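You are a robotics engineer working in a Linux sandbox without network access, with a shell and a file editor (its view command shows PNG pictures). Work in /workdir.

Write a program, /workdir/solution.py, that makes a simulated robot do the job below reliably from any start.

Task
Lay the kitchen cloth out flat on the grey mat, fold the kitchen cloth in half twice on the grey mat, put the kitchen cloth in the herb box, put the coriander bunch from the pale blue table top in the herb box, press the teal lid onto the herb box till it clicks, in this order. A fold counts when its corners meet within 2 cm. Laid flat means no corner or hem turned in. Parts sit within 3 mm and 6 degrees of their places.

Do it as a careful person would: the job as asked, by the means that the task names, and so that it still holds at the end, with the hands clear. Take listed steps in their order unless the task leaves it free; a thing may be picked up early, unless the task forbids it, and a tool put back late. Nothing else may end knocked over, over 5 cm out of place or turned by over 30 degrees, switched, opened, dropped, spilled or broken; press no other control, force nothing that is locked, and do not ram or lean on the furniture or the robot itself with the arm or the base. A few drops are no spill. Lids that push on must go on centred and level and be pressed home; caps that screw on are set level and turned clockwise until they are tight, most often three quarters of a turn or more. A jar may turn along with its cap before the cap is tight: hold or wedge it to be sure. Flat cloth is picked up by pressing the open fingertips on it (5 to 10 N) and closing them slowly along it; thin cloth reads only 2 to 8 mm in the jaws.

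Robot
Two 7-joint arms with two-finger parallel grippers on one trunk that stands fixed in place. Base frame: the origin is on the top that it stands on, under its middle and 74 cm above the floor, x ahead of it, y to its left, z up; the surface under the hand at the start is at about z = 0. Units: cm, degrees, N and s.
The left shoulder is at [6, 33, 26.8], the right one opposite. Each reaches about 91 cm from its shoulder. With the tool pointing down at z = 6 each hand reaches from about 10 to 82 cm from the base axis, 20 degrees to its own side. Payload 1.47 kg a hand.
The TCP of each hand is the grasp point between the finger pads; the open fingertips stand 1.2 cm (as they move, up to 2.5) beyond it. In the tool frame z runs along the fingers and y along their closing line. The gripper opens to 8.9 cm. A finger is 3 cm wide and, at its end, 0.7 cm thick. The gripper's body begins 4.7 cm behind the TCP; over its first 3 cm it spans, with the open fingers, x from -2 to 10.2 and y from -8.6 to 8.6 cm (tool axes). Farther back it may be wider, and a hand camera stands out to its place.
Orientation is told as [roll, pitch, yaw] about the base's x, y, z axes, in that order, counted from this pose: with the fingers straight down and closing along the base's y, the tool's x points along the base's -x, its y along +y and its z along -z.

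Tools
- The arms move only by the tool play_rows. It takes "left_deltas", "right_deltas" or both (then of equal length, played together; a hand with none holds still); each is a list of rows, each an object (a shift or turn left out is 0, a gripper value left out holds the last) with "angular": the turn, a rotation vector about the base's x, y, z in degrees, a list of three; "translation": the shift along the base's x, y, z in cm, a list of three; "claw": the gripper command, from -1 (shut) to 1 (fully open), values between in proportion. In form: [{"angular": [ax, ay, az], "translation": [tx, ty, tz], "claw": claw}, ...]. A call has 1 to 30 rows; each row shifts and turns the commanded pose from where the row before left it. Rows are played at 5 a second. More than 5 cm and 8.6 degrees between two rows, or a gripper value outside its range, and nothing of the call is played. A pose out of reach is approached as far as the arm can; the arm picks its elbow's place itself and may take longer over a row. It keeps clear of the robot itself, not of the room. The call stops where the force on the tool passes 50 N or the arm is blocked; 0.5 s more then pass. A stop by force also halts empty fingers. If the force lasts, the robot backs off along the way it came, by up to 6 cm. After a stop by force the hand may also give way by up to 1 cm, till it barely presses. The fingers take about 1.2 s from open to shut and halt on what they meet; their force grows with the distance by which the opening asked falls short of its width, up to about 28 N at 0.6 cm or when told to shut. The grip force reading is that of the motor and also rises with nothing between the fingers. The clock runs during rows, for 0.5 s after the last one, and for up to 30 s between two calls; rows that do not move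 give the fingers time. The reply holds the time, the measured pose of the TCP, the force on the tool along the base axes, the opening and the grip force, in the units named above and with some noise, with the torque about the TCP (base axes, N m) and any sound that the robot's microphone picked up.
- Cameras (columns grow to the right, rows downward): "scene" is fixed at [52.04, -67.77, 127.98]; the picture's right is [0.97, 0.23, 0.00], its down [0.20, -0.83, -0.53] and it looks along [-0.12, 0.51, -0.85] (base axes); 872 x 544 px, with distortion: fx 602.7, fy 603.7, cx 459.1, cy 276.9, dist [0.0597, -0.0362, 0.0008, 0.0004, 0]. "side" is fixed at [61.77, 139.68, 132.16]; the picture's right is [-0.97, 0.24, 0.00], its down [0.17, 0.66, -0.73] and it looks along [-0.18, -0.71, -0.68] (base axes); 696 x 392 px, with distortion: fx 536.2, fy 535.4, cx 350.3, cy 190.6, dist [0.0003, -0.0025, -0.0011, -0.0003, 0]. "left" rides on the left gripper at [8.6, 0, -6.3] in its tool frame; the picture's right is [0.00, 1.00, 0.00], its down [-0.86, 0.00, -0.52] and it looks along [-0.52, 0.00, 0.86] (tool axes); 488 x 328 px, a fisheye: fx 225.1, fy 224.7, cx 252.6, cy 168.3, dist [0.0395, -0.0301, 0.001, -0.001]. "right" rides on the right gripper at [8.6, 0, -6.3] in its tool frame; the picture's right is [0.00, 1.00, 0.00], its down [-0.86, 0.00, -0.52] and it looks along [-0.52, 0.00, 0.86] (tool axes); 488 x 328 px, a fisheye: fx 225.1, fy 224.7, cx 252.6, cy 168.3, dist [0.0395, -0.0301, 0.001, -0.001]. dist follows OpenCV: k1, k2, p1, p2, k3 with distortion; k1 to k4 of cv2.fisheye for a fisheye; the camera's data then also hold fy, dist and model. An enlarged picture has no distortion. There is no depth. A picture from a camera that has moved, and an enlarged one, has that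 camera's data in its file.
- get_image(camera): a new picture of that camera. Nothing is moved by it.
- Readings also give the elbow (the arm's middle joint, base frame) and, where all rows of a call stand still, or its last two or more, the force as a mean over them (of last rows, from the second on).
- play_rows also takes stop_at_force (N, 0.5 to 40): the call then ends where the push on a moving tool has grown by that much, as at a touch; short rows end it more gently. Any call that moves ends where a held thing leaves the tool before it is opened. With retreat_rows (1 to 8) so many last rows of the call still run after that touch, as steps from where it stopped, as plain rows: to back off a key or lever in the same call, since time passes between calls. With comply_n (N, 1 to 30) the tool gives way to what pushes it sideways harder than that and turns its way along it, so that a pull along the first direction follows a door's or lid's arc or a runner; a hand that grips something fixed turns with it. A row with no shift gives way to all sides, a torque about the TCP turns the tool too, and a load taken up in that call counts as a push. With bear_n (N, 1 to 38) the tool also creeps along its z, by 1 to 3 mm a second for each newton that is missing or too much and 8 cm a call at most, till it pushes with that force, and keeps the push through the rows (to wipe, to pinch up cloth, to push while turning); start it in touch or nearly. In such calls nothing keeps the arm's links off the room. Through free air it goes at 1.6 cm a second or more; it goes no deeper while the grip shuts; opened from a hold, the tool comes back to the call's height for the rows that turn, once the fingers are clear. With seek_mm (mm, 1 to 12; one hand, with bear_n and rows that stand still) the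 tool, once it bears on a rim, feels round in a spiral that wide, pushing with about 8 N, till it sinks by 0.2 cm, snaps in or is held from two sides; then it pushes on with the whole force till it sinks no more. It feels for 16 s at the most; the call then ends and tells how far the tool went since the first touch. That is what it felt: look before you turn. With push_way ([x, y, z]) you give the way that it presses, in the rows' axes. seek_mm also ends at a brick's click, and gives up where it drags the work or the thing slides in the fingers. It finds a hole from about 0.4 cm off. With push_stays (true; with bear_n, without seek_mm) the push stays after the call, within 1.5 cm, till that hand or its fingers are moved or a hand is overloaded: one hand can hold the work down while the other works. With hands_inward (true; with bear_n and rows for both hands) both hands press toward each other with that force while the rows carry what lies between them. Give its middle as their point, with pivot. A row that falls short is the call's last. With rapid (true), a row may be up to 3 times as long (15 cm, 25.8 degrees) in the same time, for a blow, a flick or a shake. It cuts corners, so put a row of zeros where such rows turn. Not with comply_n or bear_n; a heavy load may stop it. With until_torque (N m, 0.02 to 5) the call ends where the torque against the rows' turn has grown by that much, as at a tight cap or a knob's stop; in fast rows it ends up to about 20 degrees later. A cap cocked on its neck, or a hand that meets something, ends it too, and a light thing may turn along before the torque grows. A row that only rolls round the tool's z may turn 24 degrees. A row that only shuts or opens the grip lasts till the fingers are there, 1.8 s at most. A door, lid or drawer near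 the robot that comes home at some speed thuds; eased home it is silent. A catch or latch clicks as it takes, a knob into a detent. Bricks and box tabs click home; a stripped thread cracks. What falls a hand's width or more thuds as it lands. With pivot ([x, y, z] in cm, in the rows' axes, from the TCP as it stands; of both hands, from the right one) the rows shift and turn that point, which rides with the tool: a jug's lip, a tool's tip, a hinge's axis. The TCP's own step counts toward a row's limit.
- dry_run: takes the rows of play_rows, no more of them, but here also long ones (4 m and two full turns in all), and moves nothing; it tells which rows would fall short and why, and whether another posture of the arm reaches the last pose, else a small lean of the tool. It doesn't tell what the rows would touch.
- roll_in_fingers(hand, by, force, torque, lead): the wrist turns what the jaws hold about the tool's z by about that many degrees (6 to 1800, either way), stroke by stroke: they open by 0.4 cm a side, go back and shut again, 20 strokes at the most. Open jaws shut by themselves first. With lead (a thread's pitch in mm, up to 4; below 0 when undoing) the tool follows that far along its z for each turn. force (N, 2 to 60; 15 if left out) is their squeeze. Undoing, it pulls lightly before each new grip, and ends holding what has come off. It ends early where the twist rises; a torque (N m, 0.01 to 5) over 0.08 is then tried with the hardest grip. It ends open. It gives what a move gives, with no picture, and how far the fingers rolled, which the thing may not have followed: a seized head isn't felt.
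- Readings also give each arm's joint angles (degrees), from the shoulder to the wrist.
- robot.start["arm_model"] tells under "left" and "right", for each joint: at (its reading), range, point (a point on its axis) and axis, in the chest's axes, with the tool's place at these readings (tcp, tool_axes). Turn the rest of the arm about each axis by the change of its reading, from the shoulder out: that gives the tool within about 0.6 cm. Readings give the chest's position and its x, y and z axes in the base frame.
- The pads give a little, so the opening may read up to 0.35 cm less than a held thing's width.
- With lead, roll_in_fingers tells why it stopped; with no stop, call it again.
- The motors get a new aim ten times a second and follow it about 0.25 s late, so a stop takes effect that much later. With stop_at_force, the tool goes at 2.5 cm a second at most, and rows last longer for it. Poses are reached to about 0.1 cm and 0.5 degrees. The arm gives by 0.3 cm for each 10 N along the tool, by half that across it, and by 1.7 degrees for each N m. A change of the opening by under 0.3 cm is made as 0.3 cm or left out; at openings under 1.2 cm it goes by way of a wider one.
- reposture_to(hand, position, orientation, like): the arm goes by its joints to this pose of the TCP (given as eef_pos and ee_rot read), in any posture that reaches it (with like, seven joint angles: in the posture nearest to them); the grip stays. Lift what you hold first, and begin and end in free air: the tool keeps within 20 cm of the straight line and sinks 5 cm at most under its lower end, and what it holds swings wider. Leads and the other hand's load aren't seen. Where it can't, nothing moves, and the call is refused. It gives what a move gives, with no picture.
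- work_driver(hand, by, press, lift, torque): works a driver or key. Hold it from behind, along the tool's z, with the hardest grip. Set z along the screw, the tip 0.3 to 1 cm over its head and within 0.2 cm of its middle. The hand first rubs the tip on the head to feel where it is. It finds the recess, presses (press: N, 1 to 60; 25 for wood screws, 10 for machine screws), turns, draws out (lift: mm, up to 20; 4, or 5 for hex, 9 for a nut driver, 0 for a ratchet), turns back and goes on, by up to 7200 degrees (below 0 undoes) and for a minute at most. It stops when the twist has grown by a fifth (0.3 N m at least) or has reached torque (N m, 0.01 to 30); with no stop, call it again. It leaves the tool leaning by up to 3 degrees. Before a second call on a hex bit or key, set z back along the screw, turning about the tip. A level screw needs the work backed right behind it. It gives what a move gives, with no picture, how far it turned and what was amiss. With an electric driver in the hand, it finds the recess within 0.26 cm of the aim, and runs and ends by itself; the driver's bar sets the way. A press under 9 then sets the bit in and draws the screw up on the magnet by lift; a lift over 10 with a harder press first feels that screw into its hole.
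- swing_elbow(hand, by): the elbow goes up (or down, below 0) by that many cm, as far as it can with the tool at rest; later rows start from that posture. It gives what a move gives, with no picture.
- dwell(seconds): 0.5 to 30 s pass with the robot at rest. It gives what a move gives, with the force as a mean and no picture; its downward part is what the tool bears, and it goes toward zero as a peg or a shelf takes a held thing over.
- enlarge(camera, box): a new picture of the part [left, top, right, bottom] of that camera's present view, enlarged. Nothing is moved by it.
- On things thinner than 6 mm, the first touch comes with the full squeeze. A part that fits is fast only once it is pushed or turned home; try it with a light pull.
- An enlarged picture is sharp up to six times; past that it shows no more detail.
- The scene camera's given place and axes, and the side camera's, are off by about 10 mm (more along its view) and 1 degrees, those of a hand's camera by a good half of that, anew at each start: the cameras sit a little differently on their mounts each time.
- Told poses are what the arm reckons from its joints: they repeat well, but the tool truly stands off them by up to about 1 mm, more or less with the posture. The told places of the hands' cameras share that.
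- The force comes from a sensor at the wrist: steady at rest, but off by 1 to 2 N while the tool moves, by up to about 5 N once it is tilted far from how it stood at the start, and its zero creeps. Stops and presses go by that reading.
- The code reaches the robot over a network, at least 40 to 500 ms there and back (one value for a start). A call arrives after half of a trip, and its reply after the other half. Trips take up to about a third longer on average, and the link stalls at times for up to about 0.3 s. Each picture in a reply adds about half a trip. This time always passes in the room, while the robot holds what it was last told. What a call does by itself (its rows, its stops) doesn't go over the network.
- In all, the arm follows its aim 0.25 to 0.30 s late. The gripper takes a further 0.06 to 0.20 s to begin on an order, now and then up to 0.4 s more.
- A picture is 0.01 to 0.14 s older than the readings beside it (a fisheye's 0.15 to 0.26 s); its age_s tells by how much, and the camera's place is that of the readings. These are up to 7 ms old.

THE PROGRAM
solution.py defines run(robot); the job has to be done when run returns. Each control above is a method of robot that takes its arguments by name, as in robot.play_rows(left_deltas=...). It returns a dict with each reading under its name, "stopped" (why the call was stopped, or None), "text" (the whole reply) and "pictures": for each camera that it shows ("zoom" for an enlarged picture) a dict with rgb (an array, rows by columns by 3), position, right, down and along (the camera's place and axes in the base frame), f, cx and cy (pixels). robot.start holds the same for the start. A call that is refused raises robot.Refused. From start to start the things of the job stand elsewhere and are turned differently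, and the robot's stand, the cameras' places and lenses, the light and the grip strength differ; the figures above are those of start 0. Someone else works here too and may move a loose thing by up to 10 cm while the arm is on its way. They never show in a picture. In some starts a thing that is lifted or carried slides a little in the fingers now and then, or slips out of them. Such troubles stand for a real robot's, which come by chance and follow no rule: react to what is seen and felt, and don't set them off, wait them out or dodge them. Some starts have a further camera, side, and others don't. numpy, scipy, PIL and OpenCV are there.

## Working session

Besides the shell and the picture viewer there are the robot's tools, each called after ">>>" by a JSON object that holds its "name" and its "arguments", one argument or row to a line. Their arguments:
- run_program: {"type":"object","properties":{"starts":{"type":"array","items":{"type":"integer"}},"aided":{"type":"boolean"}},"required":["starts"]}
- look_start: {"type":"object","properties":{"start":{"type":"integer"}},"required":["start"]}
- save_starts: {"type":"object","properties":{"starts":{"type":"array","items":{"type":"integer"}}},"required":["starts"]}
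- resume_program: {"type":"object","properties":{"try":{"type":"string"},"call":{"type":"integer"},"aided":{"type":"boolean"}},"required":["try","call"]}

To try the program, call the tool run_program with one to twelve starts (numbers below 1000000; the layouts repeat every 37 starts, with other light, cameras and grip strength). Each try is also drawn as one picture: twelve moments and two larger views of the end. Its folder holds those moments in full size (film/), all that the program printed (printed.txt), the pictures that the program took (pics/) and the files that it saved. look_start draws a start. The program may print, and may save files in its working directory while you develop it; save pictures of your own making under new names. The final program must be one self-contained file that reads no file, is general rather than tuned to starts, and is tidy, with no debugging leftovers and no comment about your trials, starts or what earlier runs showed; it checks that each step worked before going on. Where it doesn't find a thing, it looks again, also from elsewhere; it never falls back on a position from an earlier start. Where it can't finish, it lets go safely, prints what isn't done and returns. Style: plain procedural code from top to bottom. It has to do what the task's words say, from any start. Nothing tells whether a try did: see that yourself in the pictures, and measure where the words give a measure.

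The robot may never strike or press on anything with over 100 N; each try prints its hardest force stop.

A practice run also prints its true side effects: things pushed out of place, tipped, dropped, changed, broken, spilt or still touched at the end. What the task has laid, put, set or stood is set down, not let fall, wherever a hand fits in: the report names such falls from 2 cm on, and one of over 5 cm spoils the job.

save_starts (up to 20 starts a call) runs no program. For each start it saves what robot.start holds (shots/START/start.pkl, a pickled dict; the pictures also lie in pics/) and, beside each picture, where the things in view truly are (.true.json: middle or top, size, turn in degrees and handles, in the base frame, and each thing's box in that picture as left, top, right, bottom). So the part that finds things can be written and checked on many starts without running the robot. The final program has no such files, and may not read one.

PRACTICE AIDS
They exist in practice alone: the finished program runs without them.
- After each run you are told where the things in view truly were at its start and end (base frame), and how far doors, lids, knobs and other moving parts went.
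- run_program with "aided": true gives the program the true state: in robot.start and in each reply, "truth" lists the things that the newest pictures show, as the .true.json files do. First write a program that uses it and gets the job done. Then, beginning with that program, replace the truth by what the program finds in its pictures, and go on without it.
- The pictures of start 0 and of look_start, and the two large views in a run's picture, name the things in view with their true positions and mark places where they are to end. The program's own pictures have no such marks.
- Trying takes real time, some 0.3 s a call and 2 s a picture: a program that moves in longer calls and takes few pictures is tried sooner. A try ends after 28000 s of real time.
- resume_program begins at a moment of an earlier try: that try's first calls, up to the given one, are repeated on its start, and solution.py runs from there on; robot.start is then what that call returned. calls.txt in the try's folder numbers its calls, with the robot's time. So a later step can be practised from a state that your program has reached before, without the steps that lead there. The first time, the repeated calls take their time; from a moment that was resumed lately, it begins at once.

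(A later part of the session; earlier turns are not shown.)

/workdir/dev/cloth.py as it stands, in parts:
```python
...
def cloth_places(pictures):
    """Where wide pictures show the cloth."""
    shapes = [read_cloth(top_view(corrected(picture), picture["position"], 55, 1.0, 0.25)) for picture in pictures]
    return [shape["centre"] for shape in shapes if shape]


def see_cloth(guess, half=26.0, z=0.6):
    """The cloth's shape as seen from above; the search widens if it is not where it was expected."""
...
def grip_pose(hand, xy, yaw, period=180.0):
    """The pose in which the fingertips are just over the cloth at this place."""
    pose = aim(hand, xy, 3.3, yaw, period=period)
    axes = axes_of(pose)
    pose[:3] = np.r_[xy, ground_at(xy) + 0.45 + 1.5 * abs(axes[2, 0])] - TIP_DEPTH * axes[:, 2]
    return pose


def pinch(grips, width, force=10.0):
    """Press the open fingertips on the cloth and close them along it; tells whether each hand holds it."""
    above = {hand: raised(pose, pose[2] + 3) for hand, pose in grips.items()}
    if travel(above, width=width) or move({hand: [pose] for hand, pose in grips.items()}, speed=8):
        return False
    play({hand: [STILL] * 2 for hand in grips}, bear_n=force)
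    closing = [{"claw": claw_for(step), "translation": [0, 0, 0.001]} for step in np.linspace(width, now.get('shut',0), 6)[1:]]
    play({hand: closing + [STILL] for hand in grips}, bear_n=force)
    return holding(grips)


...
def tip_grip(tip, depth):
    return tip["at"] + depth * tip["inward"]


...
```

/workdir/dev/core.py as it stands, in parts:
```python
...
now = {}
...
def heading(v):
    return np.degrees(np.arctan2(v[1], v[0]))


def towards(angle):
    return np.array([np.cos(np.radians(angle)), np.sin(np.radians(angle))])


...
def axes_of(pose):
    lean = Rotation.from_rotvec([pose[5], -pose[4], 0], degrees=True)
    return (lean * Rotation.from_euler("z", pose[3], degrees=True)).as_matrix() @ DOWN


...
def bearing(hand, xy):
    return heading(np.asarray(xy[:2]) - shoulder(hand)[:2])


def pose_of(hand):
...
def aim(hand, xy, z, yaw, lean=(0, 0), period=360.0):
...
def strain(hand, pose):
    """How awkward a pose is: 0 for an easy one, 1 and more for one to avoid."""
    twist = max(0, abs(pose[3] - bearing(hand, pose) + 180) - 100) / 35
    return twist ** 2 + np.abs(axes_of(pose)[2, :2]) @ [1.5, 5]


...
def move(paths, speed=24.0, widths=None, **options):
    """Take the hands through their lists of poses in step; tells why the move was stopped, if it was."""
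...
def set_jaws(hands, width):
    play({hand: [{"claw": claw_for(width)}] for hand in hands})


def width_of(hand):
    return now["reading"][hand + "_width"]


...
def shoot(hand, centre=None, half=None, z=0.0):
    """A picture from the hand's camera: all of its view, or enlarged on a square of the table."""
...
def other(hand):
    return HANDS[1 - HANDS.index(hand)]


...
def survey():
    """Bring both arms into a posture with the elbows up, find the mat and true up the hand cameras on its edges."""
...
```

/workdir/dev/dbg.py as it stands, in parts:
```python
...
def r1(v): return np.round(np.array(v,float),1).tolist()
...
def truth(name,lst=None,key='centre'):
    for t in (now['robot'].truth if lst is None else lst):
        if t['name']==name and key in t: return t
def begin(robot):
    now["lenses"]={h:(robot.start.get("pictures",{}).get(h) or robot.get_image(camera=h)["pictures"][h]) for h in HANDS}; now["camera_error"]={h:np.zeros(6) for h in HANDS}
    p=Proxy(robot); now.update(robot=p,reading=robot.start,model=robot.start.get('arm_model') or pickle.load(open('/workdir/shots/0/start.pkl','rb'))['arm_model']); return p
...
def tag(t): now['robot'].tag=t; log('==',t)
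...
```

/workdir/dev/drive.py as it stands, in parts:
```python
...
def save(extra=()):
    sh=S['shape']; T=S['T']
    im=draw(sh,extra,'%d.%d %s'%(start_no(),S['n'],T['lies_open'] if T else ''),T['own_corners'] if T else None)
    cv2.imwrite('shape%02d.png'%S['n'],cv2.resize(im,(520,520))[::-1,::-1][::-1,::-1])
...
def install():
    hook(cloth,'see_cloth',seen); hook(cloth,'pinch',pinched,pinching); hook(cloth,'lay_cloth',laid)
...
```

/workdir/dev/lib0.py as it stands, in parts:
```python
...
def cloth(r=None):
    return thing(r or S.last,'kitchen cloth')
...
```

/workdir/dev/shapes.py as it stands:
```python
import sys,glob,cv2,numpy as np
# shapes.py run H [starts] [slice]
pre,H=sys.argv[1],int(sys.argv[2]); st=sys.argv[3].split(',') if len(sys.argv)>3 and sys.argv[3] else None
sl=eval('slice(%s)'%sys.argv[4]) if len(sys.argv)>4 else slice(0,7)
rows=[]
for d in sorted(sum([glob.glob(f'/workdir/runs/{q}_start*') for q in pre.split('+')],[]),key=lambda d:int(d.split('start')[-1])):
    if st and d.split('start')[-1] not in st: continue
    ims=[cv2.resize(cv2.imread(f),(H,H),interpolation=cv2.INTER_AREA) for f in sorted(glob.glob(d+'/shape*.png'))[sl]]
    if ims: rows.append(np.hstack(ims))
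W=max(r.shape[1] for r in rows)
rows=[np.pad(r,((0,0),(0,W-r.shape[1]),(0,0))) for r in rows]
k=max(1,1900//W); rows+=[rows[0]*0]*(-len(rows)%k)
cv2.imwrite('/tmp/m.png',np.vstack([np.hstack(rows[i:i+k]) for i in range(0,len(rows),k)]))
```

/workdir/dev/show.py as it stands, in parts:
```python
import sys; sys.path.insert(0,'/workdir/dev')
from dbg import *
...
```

>>> {"name": "run_program", "arguments": {
  "starts": [0,1,2,3,4,5,7,8,15],
  "aided": true
}}

```text
start 0: the program ran to its end; ended at 212 s after 87 calls; force stops 0; side effects: none; picture: runs/044_start0/film.png
truly, at the start (base frame, cm): kitchen cloth middle [22.4, 43.4, 2.2], its own corners [[18.7, 34.4, 0.1], [26.0, 35.6, 0.1], [20.3, 49.4, 0.1], [11.0, 45.9, 0.1]], 24% lying open; grey mat top [36.4, 8.0, 0.3], turned -90.0 degrees; herb box top [46.2, -27.1, 0.4], turned -82.0 degrees; coriander bunch middle [10.9, -16.0, 1.7], turned -116.0 degrees; herb box middle [46.2, -27.1, 3.5], turned -82.0 degrees; herb box lid middle [55.4, 43.7, 1.8], turned 127.0 degrees; rack post middle [40.4, -45.0, 10.1], turned -90.0 degrees; rack post middle [34.4, -45.0, 10.1], turned -90.0 degrees; rack post middle [28.4, -45.0, 10.1], turned -90.0 degrees
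truly, at the end (base frame, cm): kitchen cloth middle [32.4, 2.2, 2.0], its own corners [[37.9, 5.2, 0.4], [33.4, 15.6, 0.4], [35.1, 4.5, 0.8], [39.8, -6.8, 0.4]], 33% lying open; grey mat top [36.4, 8.0, 0.3], turned -90.0 degrees; herb box top [46.2, -27.1, 0.4], turned -82.0 degrees; coriander bunch middle [10.9, -16.0, 1.7], turned -116.0 degrees; herb box middle [46.2, -27.1, 3.5], turned -82.0 degrees; herb box lid middle [55.4, 43.7, 1.8], turned 127.0 degrees; rack post middle [34.4, -45.0, 10.1], turned -90.0 degrees; rack post middle [40.4, -45.0, 10.1], turned -90.0 degrees; rack post middle [28.4, -45.0, 10.1], turned -90.0 degrees; rack post middle [22.4, -45.0, 10.1], turned -90.0 degrees; post holder middle [31.4, -45.0, 1.8], turned -90.0 degrees; yellow basket middle [33.4, -59.5, 3.1], turned 0.0 degrees
0.5 5.5
0.33 5.4 [0. 4. 3. 2.]
25 p1 T3 33 p1 T1 36 L12 p2 (0.44 0.61 24.9) 53 L12 p2 (0.55 0.76 LOST) 35 L12 p2 (0.36 0.91 LOST) 25 p1 T3 36 t 211.5 calls 87

start 1: the program ran to its end; ended at 207 s after 100 calls; force stops 0; side effects: none; picture: runs/044_start1/film.png
truly, at the start (base frame, cm): kitchen cloth middle [21.1, 43.7, 1.9], its own corners [[19.0, 33.5, 0.1], [29.5, 37.1, 1.5], [22.2, 51.3, 1.1], [11.4, 42.3, 0.1]], 25% lying open; grey mat top [36.4, 8.0, 0.3], turned -90.0 degrees; herb box top [51.4, -23.4, 0.4], turned -171.0 degrees; coriander bunch middle [26.7, -31.9, 1.7], turned 135.0 degrees; herb box middle [51.4, -23.4, 3.5], turned -171.0 degrees; herb box lid middle [54.1, 41.0, 1.8], turned 87.0 degrees
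truly, at the end (base frame, cm): kitchen cloth middle [34.8, 17.5, 1.3], its own corners [[50.8, 24.1, 3.4], [37.7, 22.6, 0.5], [31.6, 3.3, 0.4], [29.7, 23.9, 0.4]], 41% lying open; grey mat top [36.4, 8.0, 0.3], turned -90.0 degrees; herb box top [51.4, -23.4, 0.4], turned -171.0 degrees; coriander bunch middle [26.7, -31.9, 1.7], turned 135.0 degrees; herb box middle [51.4, -23.4, 3.5], turned -171.0 degrees; herb box lid middle [54.1, 41.0, 1.8], turned 87.0 degrees; rack post middle [34.4, -45.0, 10.1], turned -90.0 degrees; rack post middle [40.4, -45.0, 10.1], turned -90.0 degrees; rack post middle [28.4, -45.0, 10.1], turned -90.0 degrees; rack post middle [22.4, -45.0, 10.1], turned -90.0 degrees; post holder middle [31.4, -45.0, 1.8], turned -90.0 degrees; yellow basket middle [33.4, -59.5, 3.1], turned 0.0 degrees
0.45 3.3
0.41 4.6 [2. 2. 3. 2.]
25 p1 T1 41 p1 T2 39 L12 p2 (0.27 0.35 LOST) 30 p1 T3 47 L02 p2 (0.43 0.31 37.7) 50 L03 p2 (1.01 0.39 31.0) 43 t 206.9 calls 100

start 2: the program ran to its end; ended at 197 s after 89 calls; force stops 0; side effects: none; picture: runs/044_start2/film.png
truly, at the start (base frame, cm): kitchen cloth middle [22.8, 50.1, 2.0], its own corners [[19.9, 41.9, 0.1], [29.1, 44.3, 0.1], [22.7, 57.7, 2.6], [11.8, 46.4, 0.1]], 27% lying open; grey mat top [36.4, 18.0, 0.3], turned -90.0 degrees; herb box top [40.3, -17.1, 0.4], turned -103.0 degrees; coriander bunch middle [16.9, -13.6, 1.7], turned 44.0 degrees; herb box middle [40.3, -17.1, 3.5], turned -103.0 degrees; herb box lid middle [54.2, 47.3, 1.8], turned 146.0 degrees
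truly, at the end (base frame, cm): kitchen cloth middle [38.1, 18.5, 0.8], its own corners [[26.0, 3.6, 0.4], [50.9, 2.9, 0.5], [48.5, 33.7, 0.4], [26.7, 33.6, 0.4]], 82% lying open; grey mat top [36.4, 18.0, 0.3], turned -90.0 degrees; herb box top [40.3, -17.1, 0.4], turned -103.0 degrees; coriander bunch middle [16.9, -13.6, 1.7], turned 44.0 degrees; herb box middle [40.3, -17.1, 3.5], turned -103.0 degrees; herb box lid middle [54.2, 47.3, 1.8], turned 146.0 degrees; rack post middle [34.4, -35.0, 10.1], turned -90.0 degrees; rack post middle [40.4, -35.0, 10.1], turned -90.0 degrees; rack post middle [28.4, -35.0, 10.1], turned -90.0 degrees; rack post middle [22.4, -35.0, 10.1], turned -90.0 degrees; post holder middle [31.4, -35.0, 1.8], turned -90.0 degrees; yellow basket middle [33.4, -49.5, 3.1], turned 0.0 degrees
0.4 5.5
0.82 3.2 [2. 4. 2. 3.]
27 p1 T1 31 L13 p2 (0.40 0.61 LOST) 26 L03 p2 (0.19 0.35 26.3) 78 L12 p2 (0.35 0.24 25.5) 47 L12 p2 (0.35 0.29 24.8) 89 L03 p2 (0.29 0.96 26.1) 86 t 196.8 calls 89

start 3: the program ran to its end; ended at 239 s after 101 calls; force stops 0; side effects: none; picture: runs/044_start3/film.png
truly, at the start (base frame, cm): kitchen cloth middle [32.7, 44.7, 2.1], its own corners [[30.0, 35.9, 0.7], [38.6, 39.2, 0.1], [35.3, 54.7, 0.4], [21.9, 41.5, 0.1]], 27% lying open; grey mat top [36.4, 8.0, 0.3], turned -90.0 degrees; herb box top [46.5, -26.5, 0.4], turned -89.0 degrees; coriander bunch middle [18.8, -23.2, 1.7], turned 83.0 degrees; herb box middle [46.5, -26.5, 3.5], turned -89.0 degrees; herb box lid middle [56.0, 41.4, 1.8], turned -89.0 degrees
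truly, at the end (base frame, cm): kitchen cloth middle [45.0, 7.7, 0.8], its own corners [[53.3, 24.1, 0.4], [35.3, 11.8, 0.4], [51.5, -12.3, 1.1], [32.2, 3.1, 0.4]], 52% lying open; grey mat top [36.4, 8.0, 0.3], turned -90.0 degrees; herb box top [46.5, -26.5, 0.4], turned -89.0 degrees; coriander bunch middle [18.8, -23.2, 1.7], turned 83.0 degrees; herb box middle [46.5, -26.5, 3.5], turned -89.0 degrees; herb box lid middle [56.0, 41.4, 1.8], turned -89.0 degrees; rack post middle [34.4, -45.0, 10.1], turned -90.0 degrees; rack post middle [40.4, -45.0, 10.1], turned -90.0 degrees; rack post middle [28.4, -45.0, 10.1], turned -90.0 degrees; rack post middle [22.4, -45.0, 10.1], turned -90.0 degrees; post holder middle [31.4, -45.0, 1.8], turned -90.0 degrees; yellow basket middle [33.4, -59.5, 3.1], turned 0.0 degrees
0.5 3.3
0.52 3.1 [3. 1. 3. 2.]
27 p1 T1 33 p1 T2 36 p1 T2 31 L02 p2 (0.49 0.43 LOST) 35 L03 p2 (0.35 0.84 31.0) 56 L03 p2 (2.73 2.81 31.0) 55 t 238.5 calls 101

start 4: the program ran to its end; ended at 210 s after 81 calls; force stops 0; side effects: none; picture: runs/044_start4/film.png
truly, at the start (base frame, cm): kitchen cloth middle [23.2, 41.8, 1.7], its own corners [[16.8, 34.8, 0.1], [25.2, 31.7, 0.1], [29.5, 47.7, 0.1], [17.4, 52.8, 0.2]], 32% lying open; grey mat top [36.4, 8.0, 0.3], turned -90.0 degrees; herb box top [47.1, -27.7, 0.4], turned 24.0 degrees; coriander bunch middle [10.6, -13.5, 1.7], turned -72.0 degrees; herb box middle [47.1, -27.7, 3.5], turned 24.0 degrees; herb box lid middle [54.4, 41.9, 1.8], turned -167.0 degrees
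truly, at the end (base frame, cm): kitchen cloth middle [33.3, 3.1, 1.9], its own corners [[36.3, 14.5, 0.4], [29.1, 12.1, 0.4], [32.4, 4.4, 1.1], [43.1, -5.6, 2.1]], 34% lying open; grey mat top [36.4, 8.0, 0.3], turned -90.0 degrees; herb box top [47.1, -27.7, 0.4], turned 24.0 degrees; coriander bunch middle [10.6, -13.5, 1.7], turned -72.0 degrees; herb box middle [47.1, -27.7, 3.5], turned 24.0 degrees; herb box lid middle [54.4, 41.9, 1.8], turned -167.0 degrees; rack post middle [34.4, -45.0, 10.1], turned -90.0 degrees; rack post middle [40.4, -45.0, 10.1], turned -90.0 degrees; rack post middle [28.4, -45.0, 10.1], turned -90.0 degrees; rack post middle [22.4, -45.0, 10.1], turned -90.0 degrees; post holder middle [31.4, -45.0, 1.8], turned -90.0 degrees; yellow basket middle [33.4, -59.5, 3.1], turned 0.0 degrees
0.45 5.5
0.34 5.7 [0. 1. 2. 2.]
31 p1 T3 31 p1 T1 27 p1 T2 17 p1 14 p1 T2 19 p1 T3 36 t 209.4 calls 81

start 5: the program ran to its end; ended at 227 s after 91 calls; force stops 0; side effects: none; picture: runs/044_start5/film.png
truly, at the start (base frame, cm): kitchen cloth middle [21.6, 44.0, 1.8], its own corners [[18.4, 34.1, 0.3], [28.0, 36.6, 0.1], [23.1, 52.3, 0.2], [15.6, 43.4, 0.3]], 26% lying open; grey mat top [36.4, 8.0, 0.3], turned -90.0 degrees; herb box top [50.5, -28.6, 0.4], turned -165.0 degrees; coriander bunch middle [24.8, -31.5, 1.7], turned -65.0 degrees; herb box middle [50.5, -28.6, 3.5], turned -165.0 degrees; herb box lid middle [60.4, 42.6, 1.8], turned 97.0 degrees; rack post middle [40.4, -45.0, 10.1], turned -90.0 degrees; rack post middle [34.4, -45.0, 10.1], turned -90.0 degrees; rack post middle [28.4, -45.0, 10.1], turned -90.0 degrees
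truly, at the end (base frame, cm): kitchen cloth middle [43.2, 7.9, 0.8], its own corners [[28.8, 11.6, 0.4], [47.2, 27.5, 1.3], [32.2, 5.1, 0.4], [49.1, -12.3, 1.6]], 55% lying open; grey mat top [36.4, 8.0, 0.3], turned -90.0 degrees; herb box top [50.5, -28.6, 0.4], turned -165.0 degrees; coriander bunch middle [24.8, -31.5, 1.7], turned -65.0 degrees; herb box middle [50.5, -28.6, 3.5], turned -165.0 degrees; herb box lid middle [60.4, 42.6, 1.8], turned 97.0 degrees; rack post middle [34.4, -45.0, 10.1], turned -90.0 degrees; rack post middle [40.4, -45.0, 10.1], turned -90.0 degrees; rack post middle [28.4, -45.0, 10.1], turned -90.0 degrees; rack post middle [22.4, -45.0, 10.1], turned -90.0 degrees; post holder middle [31.4, -45.0, 1.8], turned -90.0 degrees; yellow basket middle [33.4, -59.5, 3.1], turned 0.0 degrees
0.4 3.3
0.55 2.9 [0. 5. 3. 2.]
27 p1 T1 37 L12 p2 (0.37 0.59 23.5) 54 L12 p2 (0.33 0.52 24.8) 62 L12 p2 (0.33 0.55 LOST) 26 p1 T3 55 L13 p2 (0.67 0.30 35.7) 57 t 226.9 calls 91

start 7: the program ran to its end; ended at 218 s after 87 calls; force stops 0; side effects: none; picture: runs/044_start7/film.png
truly, at the start (base frame, cm): kitchen cloth middle [26.0, 52.9, 2.0], its own corners [[21.8, 42.9, 0.1], [29.6, 44.0, 0.1], [29.2, 59.6, 0.3], [19.7, 53.5, 0.1]], 25% lying open; grey mat top [36.4, 18.0, 0.3], turned -90.0 degrees; herb box top [50.6, -16.9, 0.4], turned -103.0 degrees; coriander bunch middle [11.2, -21.9, 1.7], turned -9.0 degrees; herb box middle [50.6, -16.9, 3.5], turned -103.0 degrees; herb box lid middle [52.7, 49.7, 1.8], turned -168.0 degrees; rack post middle [40.4, -35.0, 10.1], turned -90.0 degrees; rack post middle [34.4, -35.0, 10.1], turned -90.0 degrees; rack post middle [28.4, -35.0, 10.1], turned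 -90.0 degrees
truly, at the end (base frame, cm): kitchen cloth middle [38.8, 12.0, 1.7], its own corners [[40.8, 5.3, 1.9], [37.7, 4.4, 3.1], [54.5, 20.7, 0.3], [32.2, 23.4, 0.4]], 37% lying open; grey mat top [36.4, 18.0, 0.3], turned -90.0 degrees; herb box top [50.6, -16.9, 0.4], turned -103.0 degrees; coriander bunch middle [11.2, -21.9, 1.7], turned -9.0 degrees; herb box middle [50.6, -16.9, 3.5], turned -103.0 degrees; herb box lid middle [52.7, 49.7, 1.8], turned -168.0 degrees; rack post middle [34.4, -35.0, 10.1], turned -90.0 degrees; rack post middle [40.4, -35.0, 10.1], turned -90.0 degrees; rack post middle [28.4, -35.0, 10.1], turned -90.0 degrees; rack post middle [22.4, -35.0, 10.1], turned -90.0 degrees; post holder middle [31.4, -35.0, 1.8], turned -90.0 degrees; yellow basket middle [33.4, -49.5, 3.1], turned 0.0 degrees
0.45 3.3
0.37 5.3 [1. 5. 4. 1.]
25 p1 T1 43 L12 p2 (0.32 0.57 24.7) 53 L12 p2 (0.27 0.76 25.4) 57 L03 p2 (0.43 0.59 LOST) 48 L12 p2 (0.35 0.57 25.6) 60 L12 p2 (0.41 1.11 LOST) 41 t 217.6 calls 87

start 8: the program ran to its end; ended at 184 s after 83 calls; force stops 0; side effects: none; picture: runs/044_start8/film.png
truly, at the start (base frame, cm): kitchen cloth middle [28.0, 45.6, 1.9], its own corners [[26.4, 40.6, 0.1], [34.1, 40.6, 0.1], [27.7, 52.4, 3.6], [17.2, 41.7, 0.1]], 26% lying open; grey mat top [36.4, 8.0, 0.3], turned -90.0 degrees; herb box top [50.4, -26.4, 0.4], turned 110.0 degrees; coriander bunch middle [25.1, -22.7, 1.7], turned -147.0 degrees; herb box middle [50.4, -26.4, 3.5], turned 110.0 degrees; herb box lid middle [53.6, 39.4, 1.8], turned 136.0 degrees
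truly, at the end (base frame, cm): kitchen cloth middle [41.2, 8.2, 1.1], its own corners [[32.2, 24.0, 0.6], [52.2, 22.7, 1.2], [53.3, -7.0, 0.4], [30.0, -6.2, 0.4]], 80% lying open; grey mat top [36.4, 8.0, 0.3], turned -90.0 degrees; herb box top [50.4, -26.4, 0.4], turned 110.0 degrees; coriander bunch middle [25.1, -22.7, 1.7], turned -147.0 degrees; herb box middle [50.4, -26.4, 3.5], turned 110.0 degrees; herb box lid middle [53.6, 39.4, 1.8], turned 136.0 degrees; rack post middle [34.4, -45.0, 10.1], turned -90.0 degrees; rack post middle [40.4, -45.0, 10.1], turned -90.0 degrees; rack post middle [28.4, -45.0, 10.1], turned -90.0 degrees; rack post middle [22.4, -45.0, 10.1], turned -90.0 degrees; post holder middle [31.4, -45.0, 1.8], turned -90.0 degrees; yellow basket middle [33.4, -59.5, 3.1], turned 0.0 degrees
0.4 5.5
0.8 4.0 [2. 3. 3. 1.]
26 p1 T1 23 p1 T0 22 p1 T2 36 L12 p2 (0.72 0.36 25.4) 70 L03 p2 (0.28 0.44 LOST) 62 L12 p2 (0.28 0.32 25.8) 83 t 183.5 calls 83

start 15: the program ran to its end; ended at 213 s after 91 calls; force stops 0; side effects: none; picture: runs/044_start15/film.png
truly, at the start (base frame, cm): kitchen cloth middle [26.5, 73.0, 2.0], its own corners [[24.8, 63.5, 0.1], [32.1, 67.5, 0.1], [25.7, 79.1, 2.8], [14.5, 72.5, 0.1]], 27% lying open; grey mat top [36.4, 38.0, 0.3], turned -90.0 degrees; herb box top [47.8, 2.5, 0.4], turned 92.0 degrees; coriander bunch middle [18.7, 14.0, 1.7], turned 65.0 degrees; herb box middle [47.8, 2.5, 3.5], turned 92.0 degrees; herb box lid middle [56.7, 67.4, 1.8], turned 150.0 degrees; rack post middle [40.4, -15.0, 10.1], turned -90.0 degrees; rack post middle [34.4, -15.0, 10.1], turned -90.0 degrees; rack post middle [28.4, -15.0, 10.1], turned -90.0 degrees; rack post middle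 [22.4, -15.0, 10.1], turned -90.0 degrees; post holder middle [31.4, -15.0, 1.8], turned -90.0 degrees; yellow basket middle [33.4, -29.5, 3.1], turned 0.0 degrees
truly, at the end (base frame, cm): kitchen cloth middle [29.0, 43.2, 1.6], its own corners [[37.2, 55.1, 3.8], [28.3, 50.5, 0.4], [25.0, 24.1, 1.6], [28.3, 40.6, 0.4]], 34% lying open; grey mat top [36.4, 38.0, 0.3], turned -90.0 degrees; herb box top [47.8, 2.1, 0.4], turned 92.0 degrees; coriander bunch middle [18.7, 14.0, 1.7], turned 65.0 degrees; herb box middle [47.8, 2.1, 3.5], turned 92.0 degrees; herb box lid middle [56.7, 67.4, 1.8], turned 150.0 degrees; rack post middle [34.4, -15.0, 10.1], turned -90.0 degrees; rack post middle [40.4, -15.0, 10.1], turned -90.0 degrees; rack post middle [28.4, -15.0, 10.1], turned -90.0 degrees; rack post middle [22.4, -15.0, 10.1], turned -90.0 degrees; post holder middle [31.4, -15.0, 1.8], turned -90.0 degrees; yellow basket middle [33.4, -29.5, 3.1], turned 0.0 degrees
0.5 3.3
0.34 4.8 [1. 4. 4. 2.]
27 p1 T3 38 L13 p2 (0.52 0.44 LOST) 47 L12 p2 (0.40 0.40 27.0) 82 L12 p2 (0.29 0.36 25.5) 77 L12 p2 (0.64 0.36 25.7) 79 L02 p2 (0.40 0.48 LOST) 37 t 212.6 calls 91
```

```bash
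cd /workdir; python dev/shapes.py 044 270 0,1,2,3,4 0,7; cp /tmp/m.png /tmp/m1.png;  python dev/shapes.py 044 270 5,7,8,15 0,7
```

```text
(no output)
```

View /tmp/m1.png

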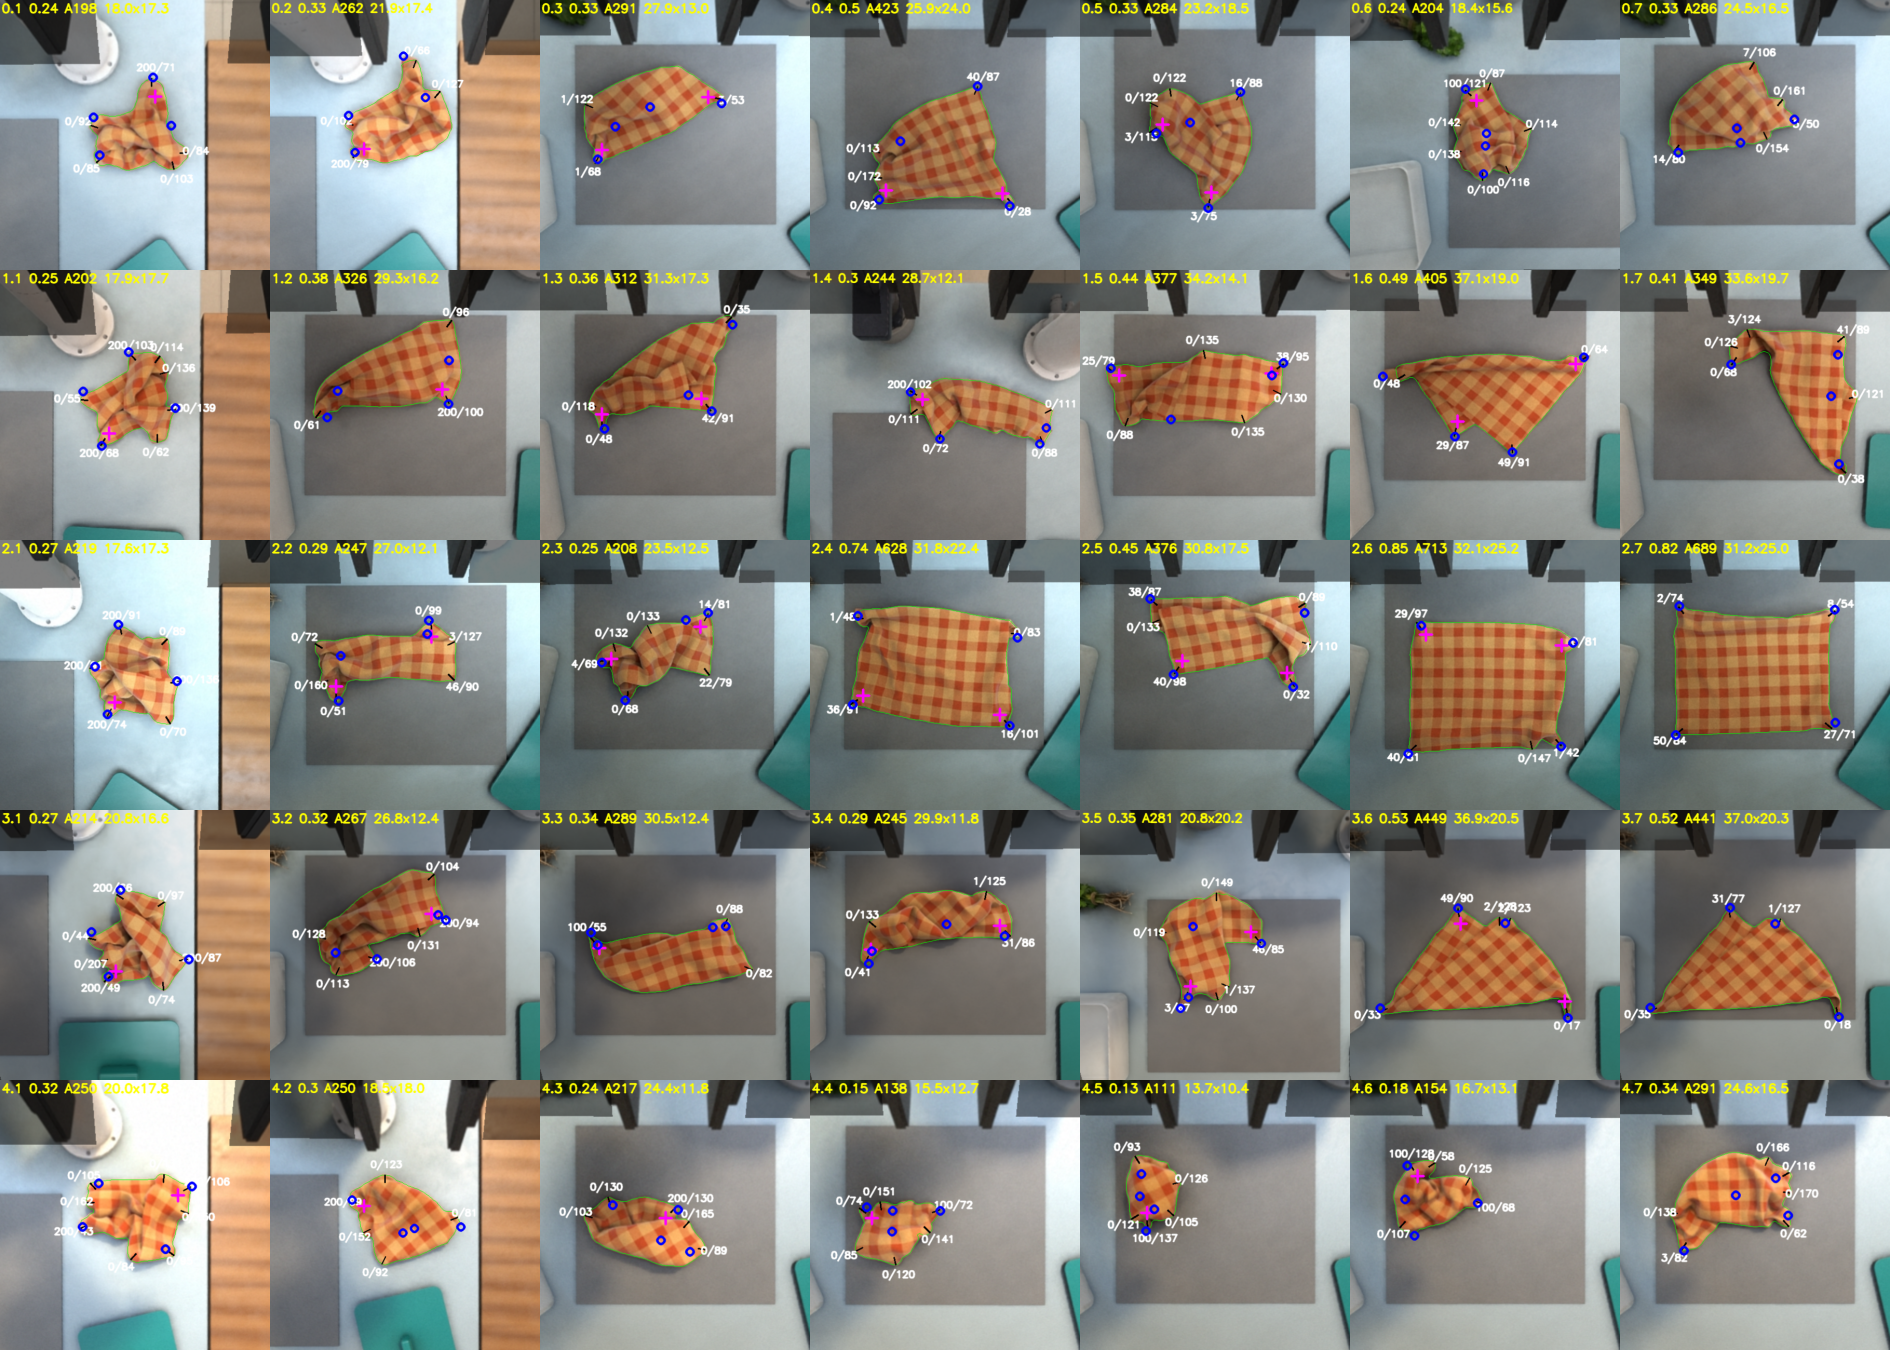

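View /tmp/m.png

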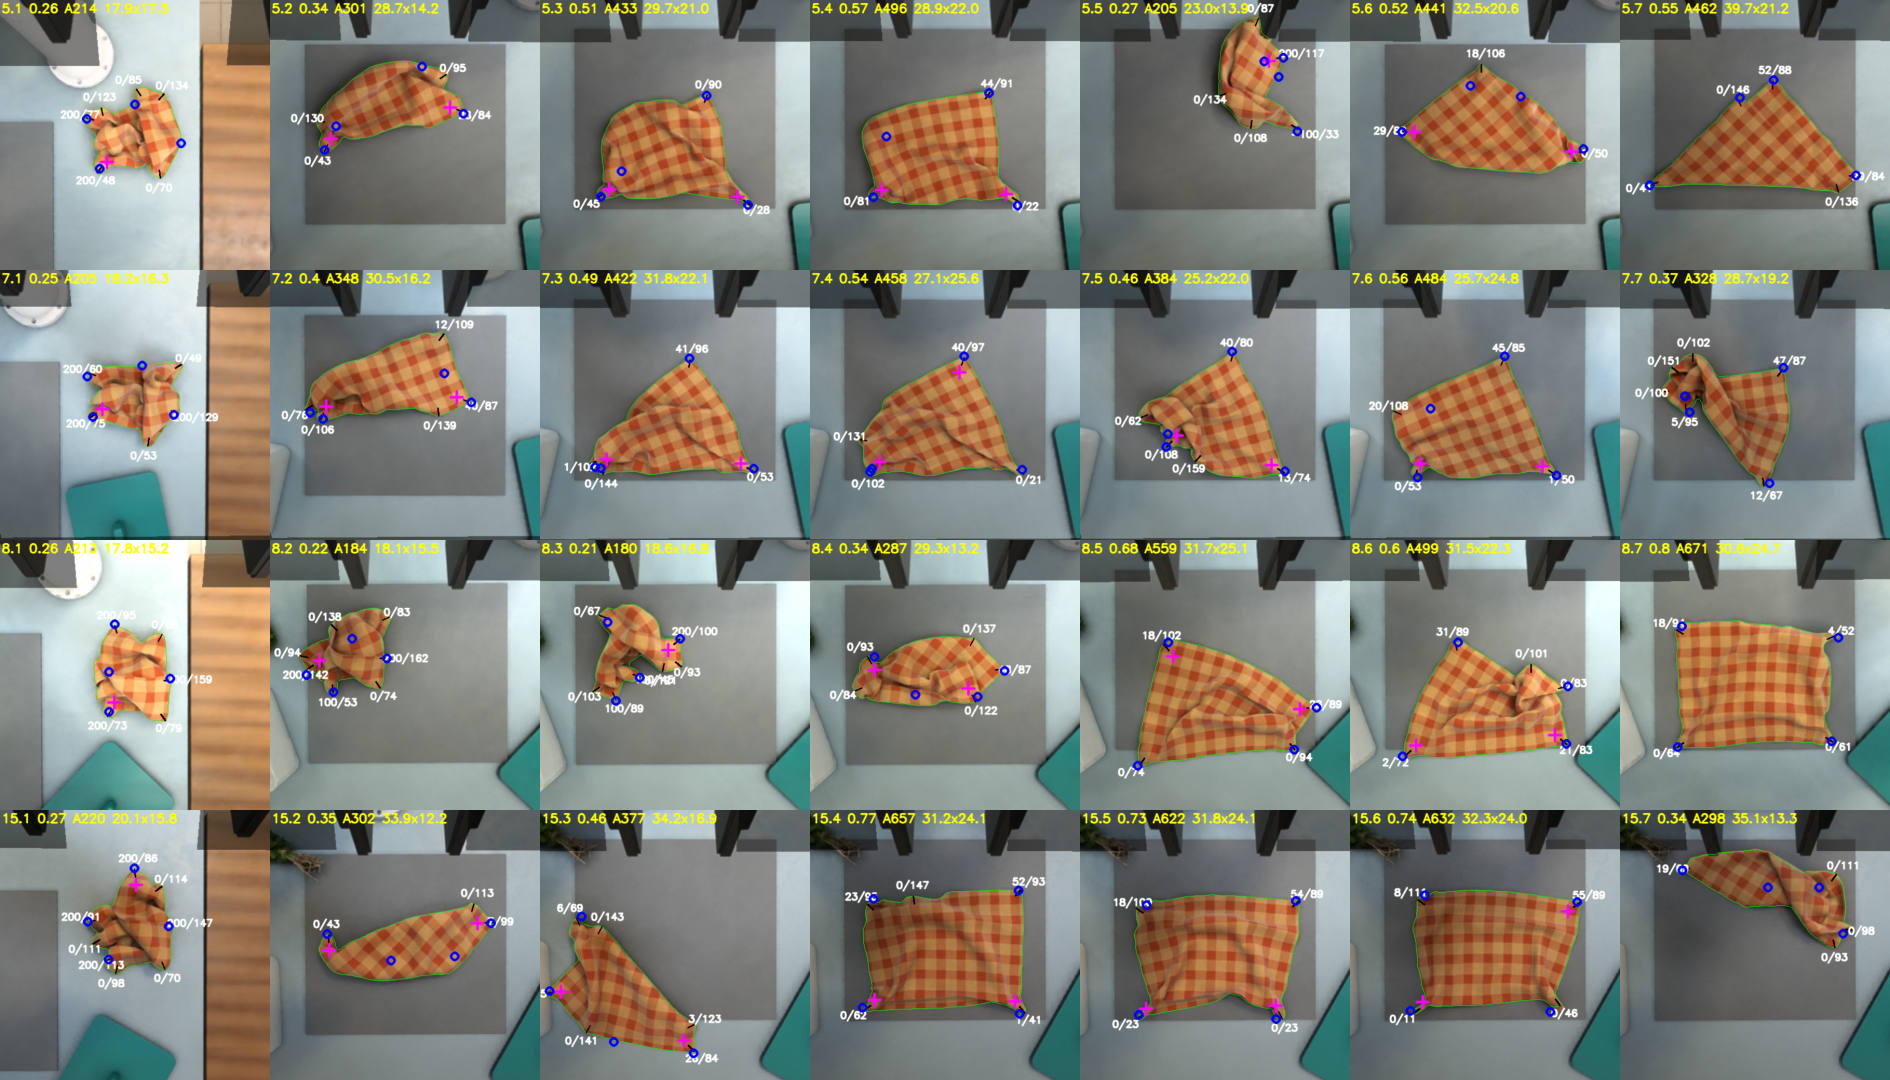

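```bash
cd /workdir; python - <<'E'
s=open('dev/cloth.py').read()
s=s.replace("now.get('shut',0)","0")
open('dev/cloth.py','w').write(s)
E
cat > dev/air0.py <<'E'
from drive import *
import cloth
def oc(): return np.array(truth('kitchen cloth')['own_corners'])
def rest(s=1.0): now['reading']=now['robot'].dwell(seconds=s)
def side_pose(hand,at,phi,back=0,lean=90,across=0):
    u=towards(phi); p=np.r_[np.asarray(at[:2])+across*towards(phi+90),at[2],phi-180,lean*u]
    p[:3]-=back*axes_of(p)[:,2]
    return p
def views(hand,at,phi,name,up=6):
    for a in (-9,0,9):
        move({hand:[side_pose(hand,np.add(at,[0,0,up]),phi,19,90,a)]}); tag(name); shoot(hand)
def take(hand,phi,name):
    rest(1.5); c=oc(); i=c[:,2].argmin(); tip=c[i]
    views(hand,tip,phi,name); tip=oc()[i]; g=tip+[0,0,2.0]
    move({hand:[side_pose(hand,g,phi,12)]},widths={hand:8.9}); move({hand:[side_pose(hand,g,phi,1.0)]},speed=10)
    tag(name+'in'); shoot(hand); moved=oc()[i]-tip
    set_jaws([hand],0); tag(name+'shut'); shoot(hand)
    p=pose_of(hand); print(name,i,r1(tip),'moved',r1(moved),'w',width_of(hand),'tip in tool',r1((oc()[i]-p[:3])@axes_of(p)))
def swap(new,centre,top):
    old=other(new); s=1 if new=='right' else -1; phi=90*s
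    a,b=pose_of(new),pose_of(old); L=np.linalg.norm(a[:3]-b[:3])/2-2.5; mid0=(a[:3]+b[:3])/2
    P={new:[],old:[]}
    for ang,lean in ((70,85),(40,70),(0,45),(-35,30)):
        k=(90-ang)/125; mid=mid0+(np.r_[centre[0],centre[1]+s*10,top-L*0.57]-mid0)*k
        d=L*np.array([0,s*np.cos(np.radians(ang)),np.sin(np.radians(ang))])
        P[new].append(side_pose(new,mid-d,phi,0,lean)); P[old].append(np.r_[mid+d,b[3:]])
    st=move(P,speed=15); print('swap',st,width_of(new),width_of(old),'%.1f'%(2*L+5))
    set_jaws([old],8.9); p=pose_of(old); move({old:[p+[0,8*s,4,0,0,0]]})
def begin_air():
    pics=survey(); shape=cloth.see_cloth(cloth_places(pics)[0]); m=now['mat']['centre']
    tip=min(shape['tips'],key=lambda t:strain('left',grip_pose('left',tip_grip(t,3),heading(t['inward'])))-t['clean']-np.linalg.norm(t['at']-shape['centre'])/12)
    g=grip_pose('left',tip_grip(tip,3),heading(tip['inward'])); cloth.pinch({'left':g},5.0)
    c=np.array([34,m[1]+5]); b=bearing('left',c)-180
    move({'left':[aim('left',g,18,g[3]),aim('left',(g[:2]+c)/2,44,(g[3]+b)/2),aim('left',c,53,b)]})
    return c
E
cat > solution.py <<'E'
import sys; sys.path.insert(0,'/workdir/dev')
from air0 import *
def run(robot):
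    robot=begin(robot); install()
    try:
        c=begin_air()
        move({'right':[side_pose('right',[c[0],c[1],28],90,22)]})
        take('right',90,'A'); swap('right',c,54)
        move({'left':[side_pose('left',[c[0],c[1],32],-90,24,60)]})
        take('left',-90,'C'); swap('left',c,53)
        move({'right':[side_pose('right',[c[0],c[1],34],90,24,70),side_pose('right',[c[0],c[1],30],90,22)]})
        y0=bearing('left',c)-180-130
        for k in range(6):
            move({'left':[aim('left',c,52,y0+52*k)]}); rest(1); tag('F'); shoot('right')
        print(np.round(oc()-pose_of('left')[:3]).astype(int).tolist())
    except Trouble as e: print('TROUBLE',e)
    except Exception: print(traceback.format_exc()[-500:])
E
```

```text
(no output)
```

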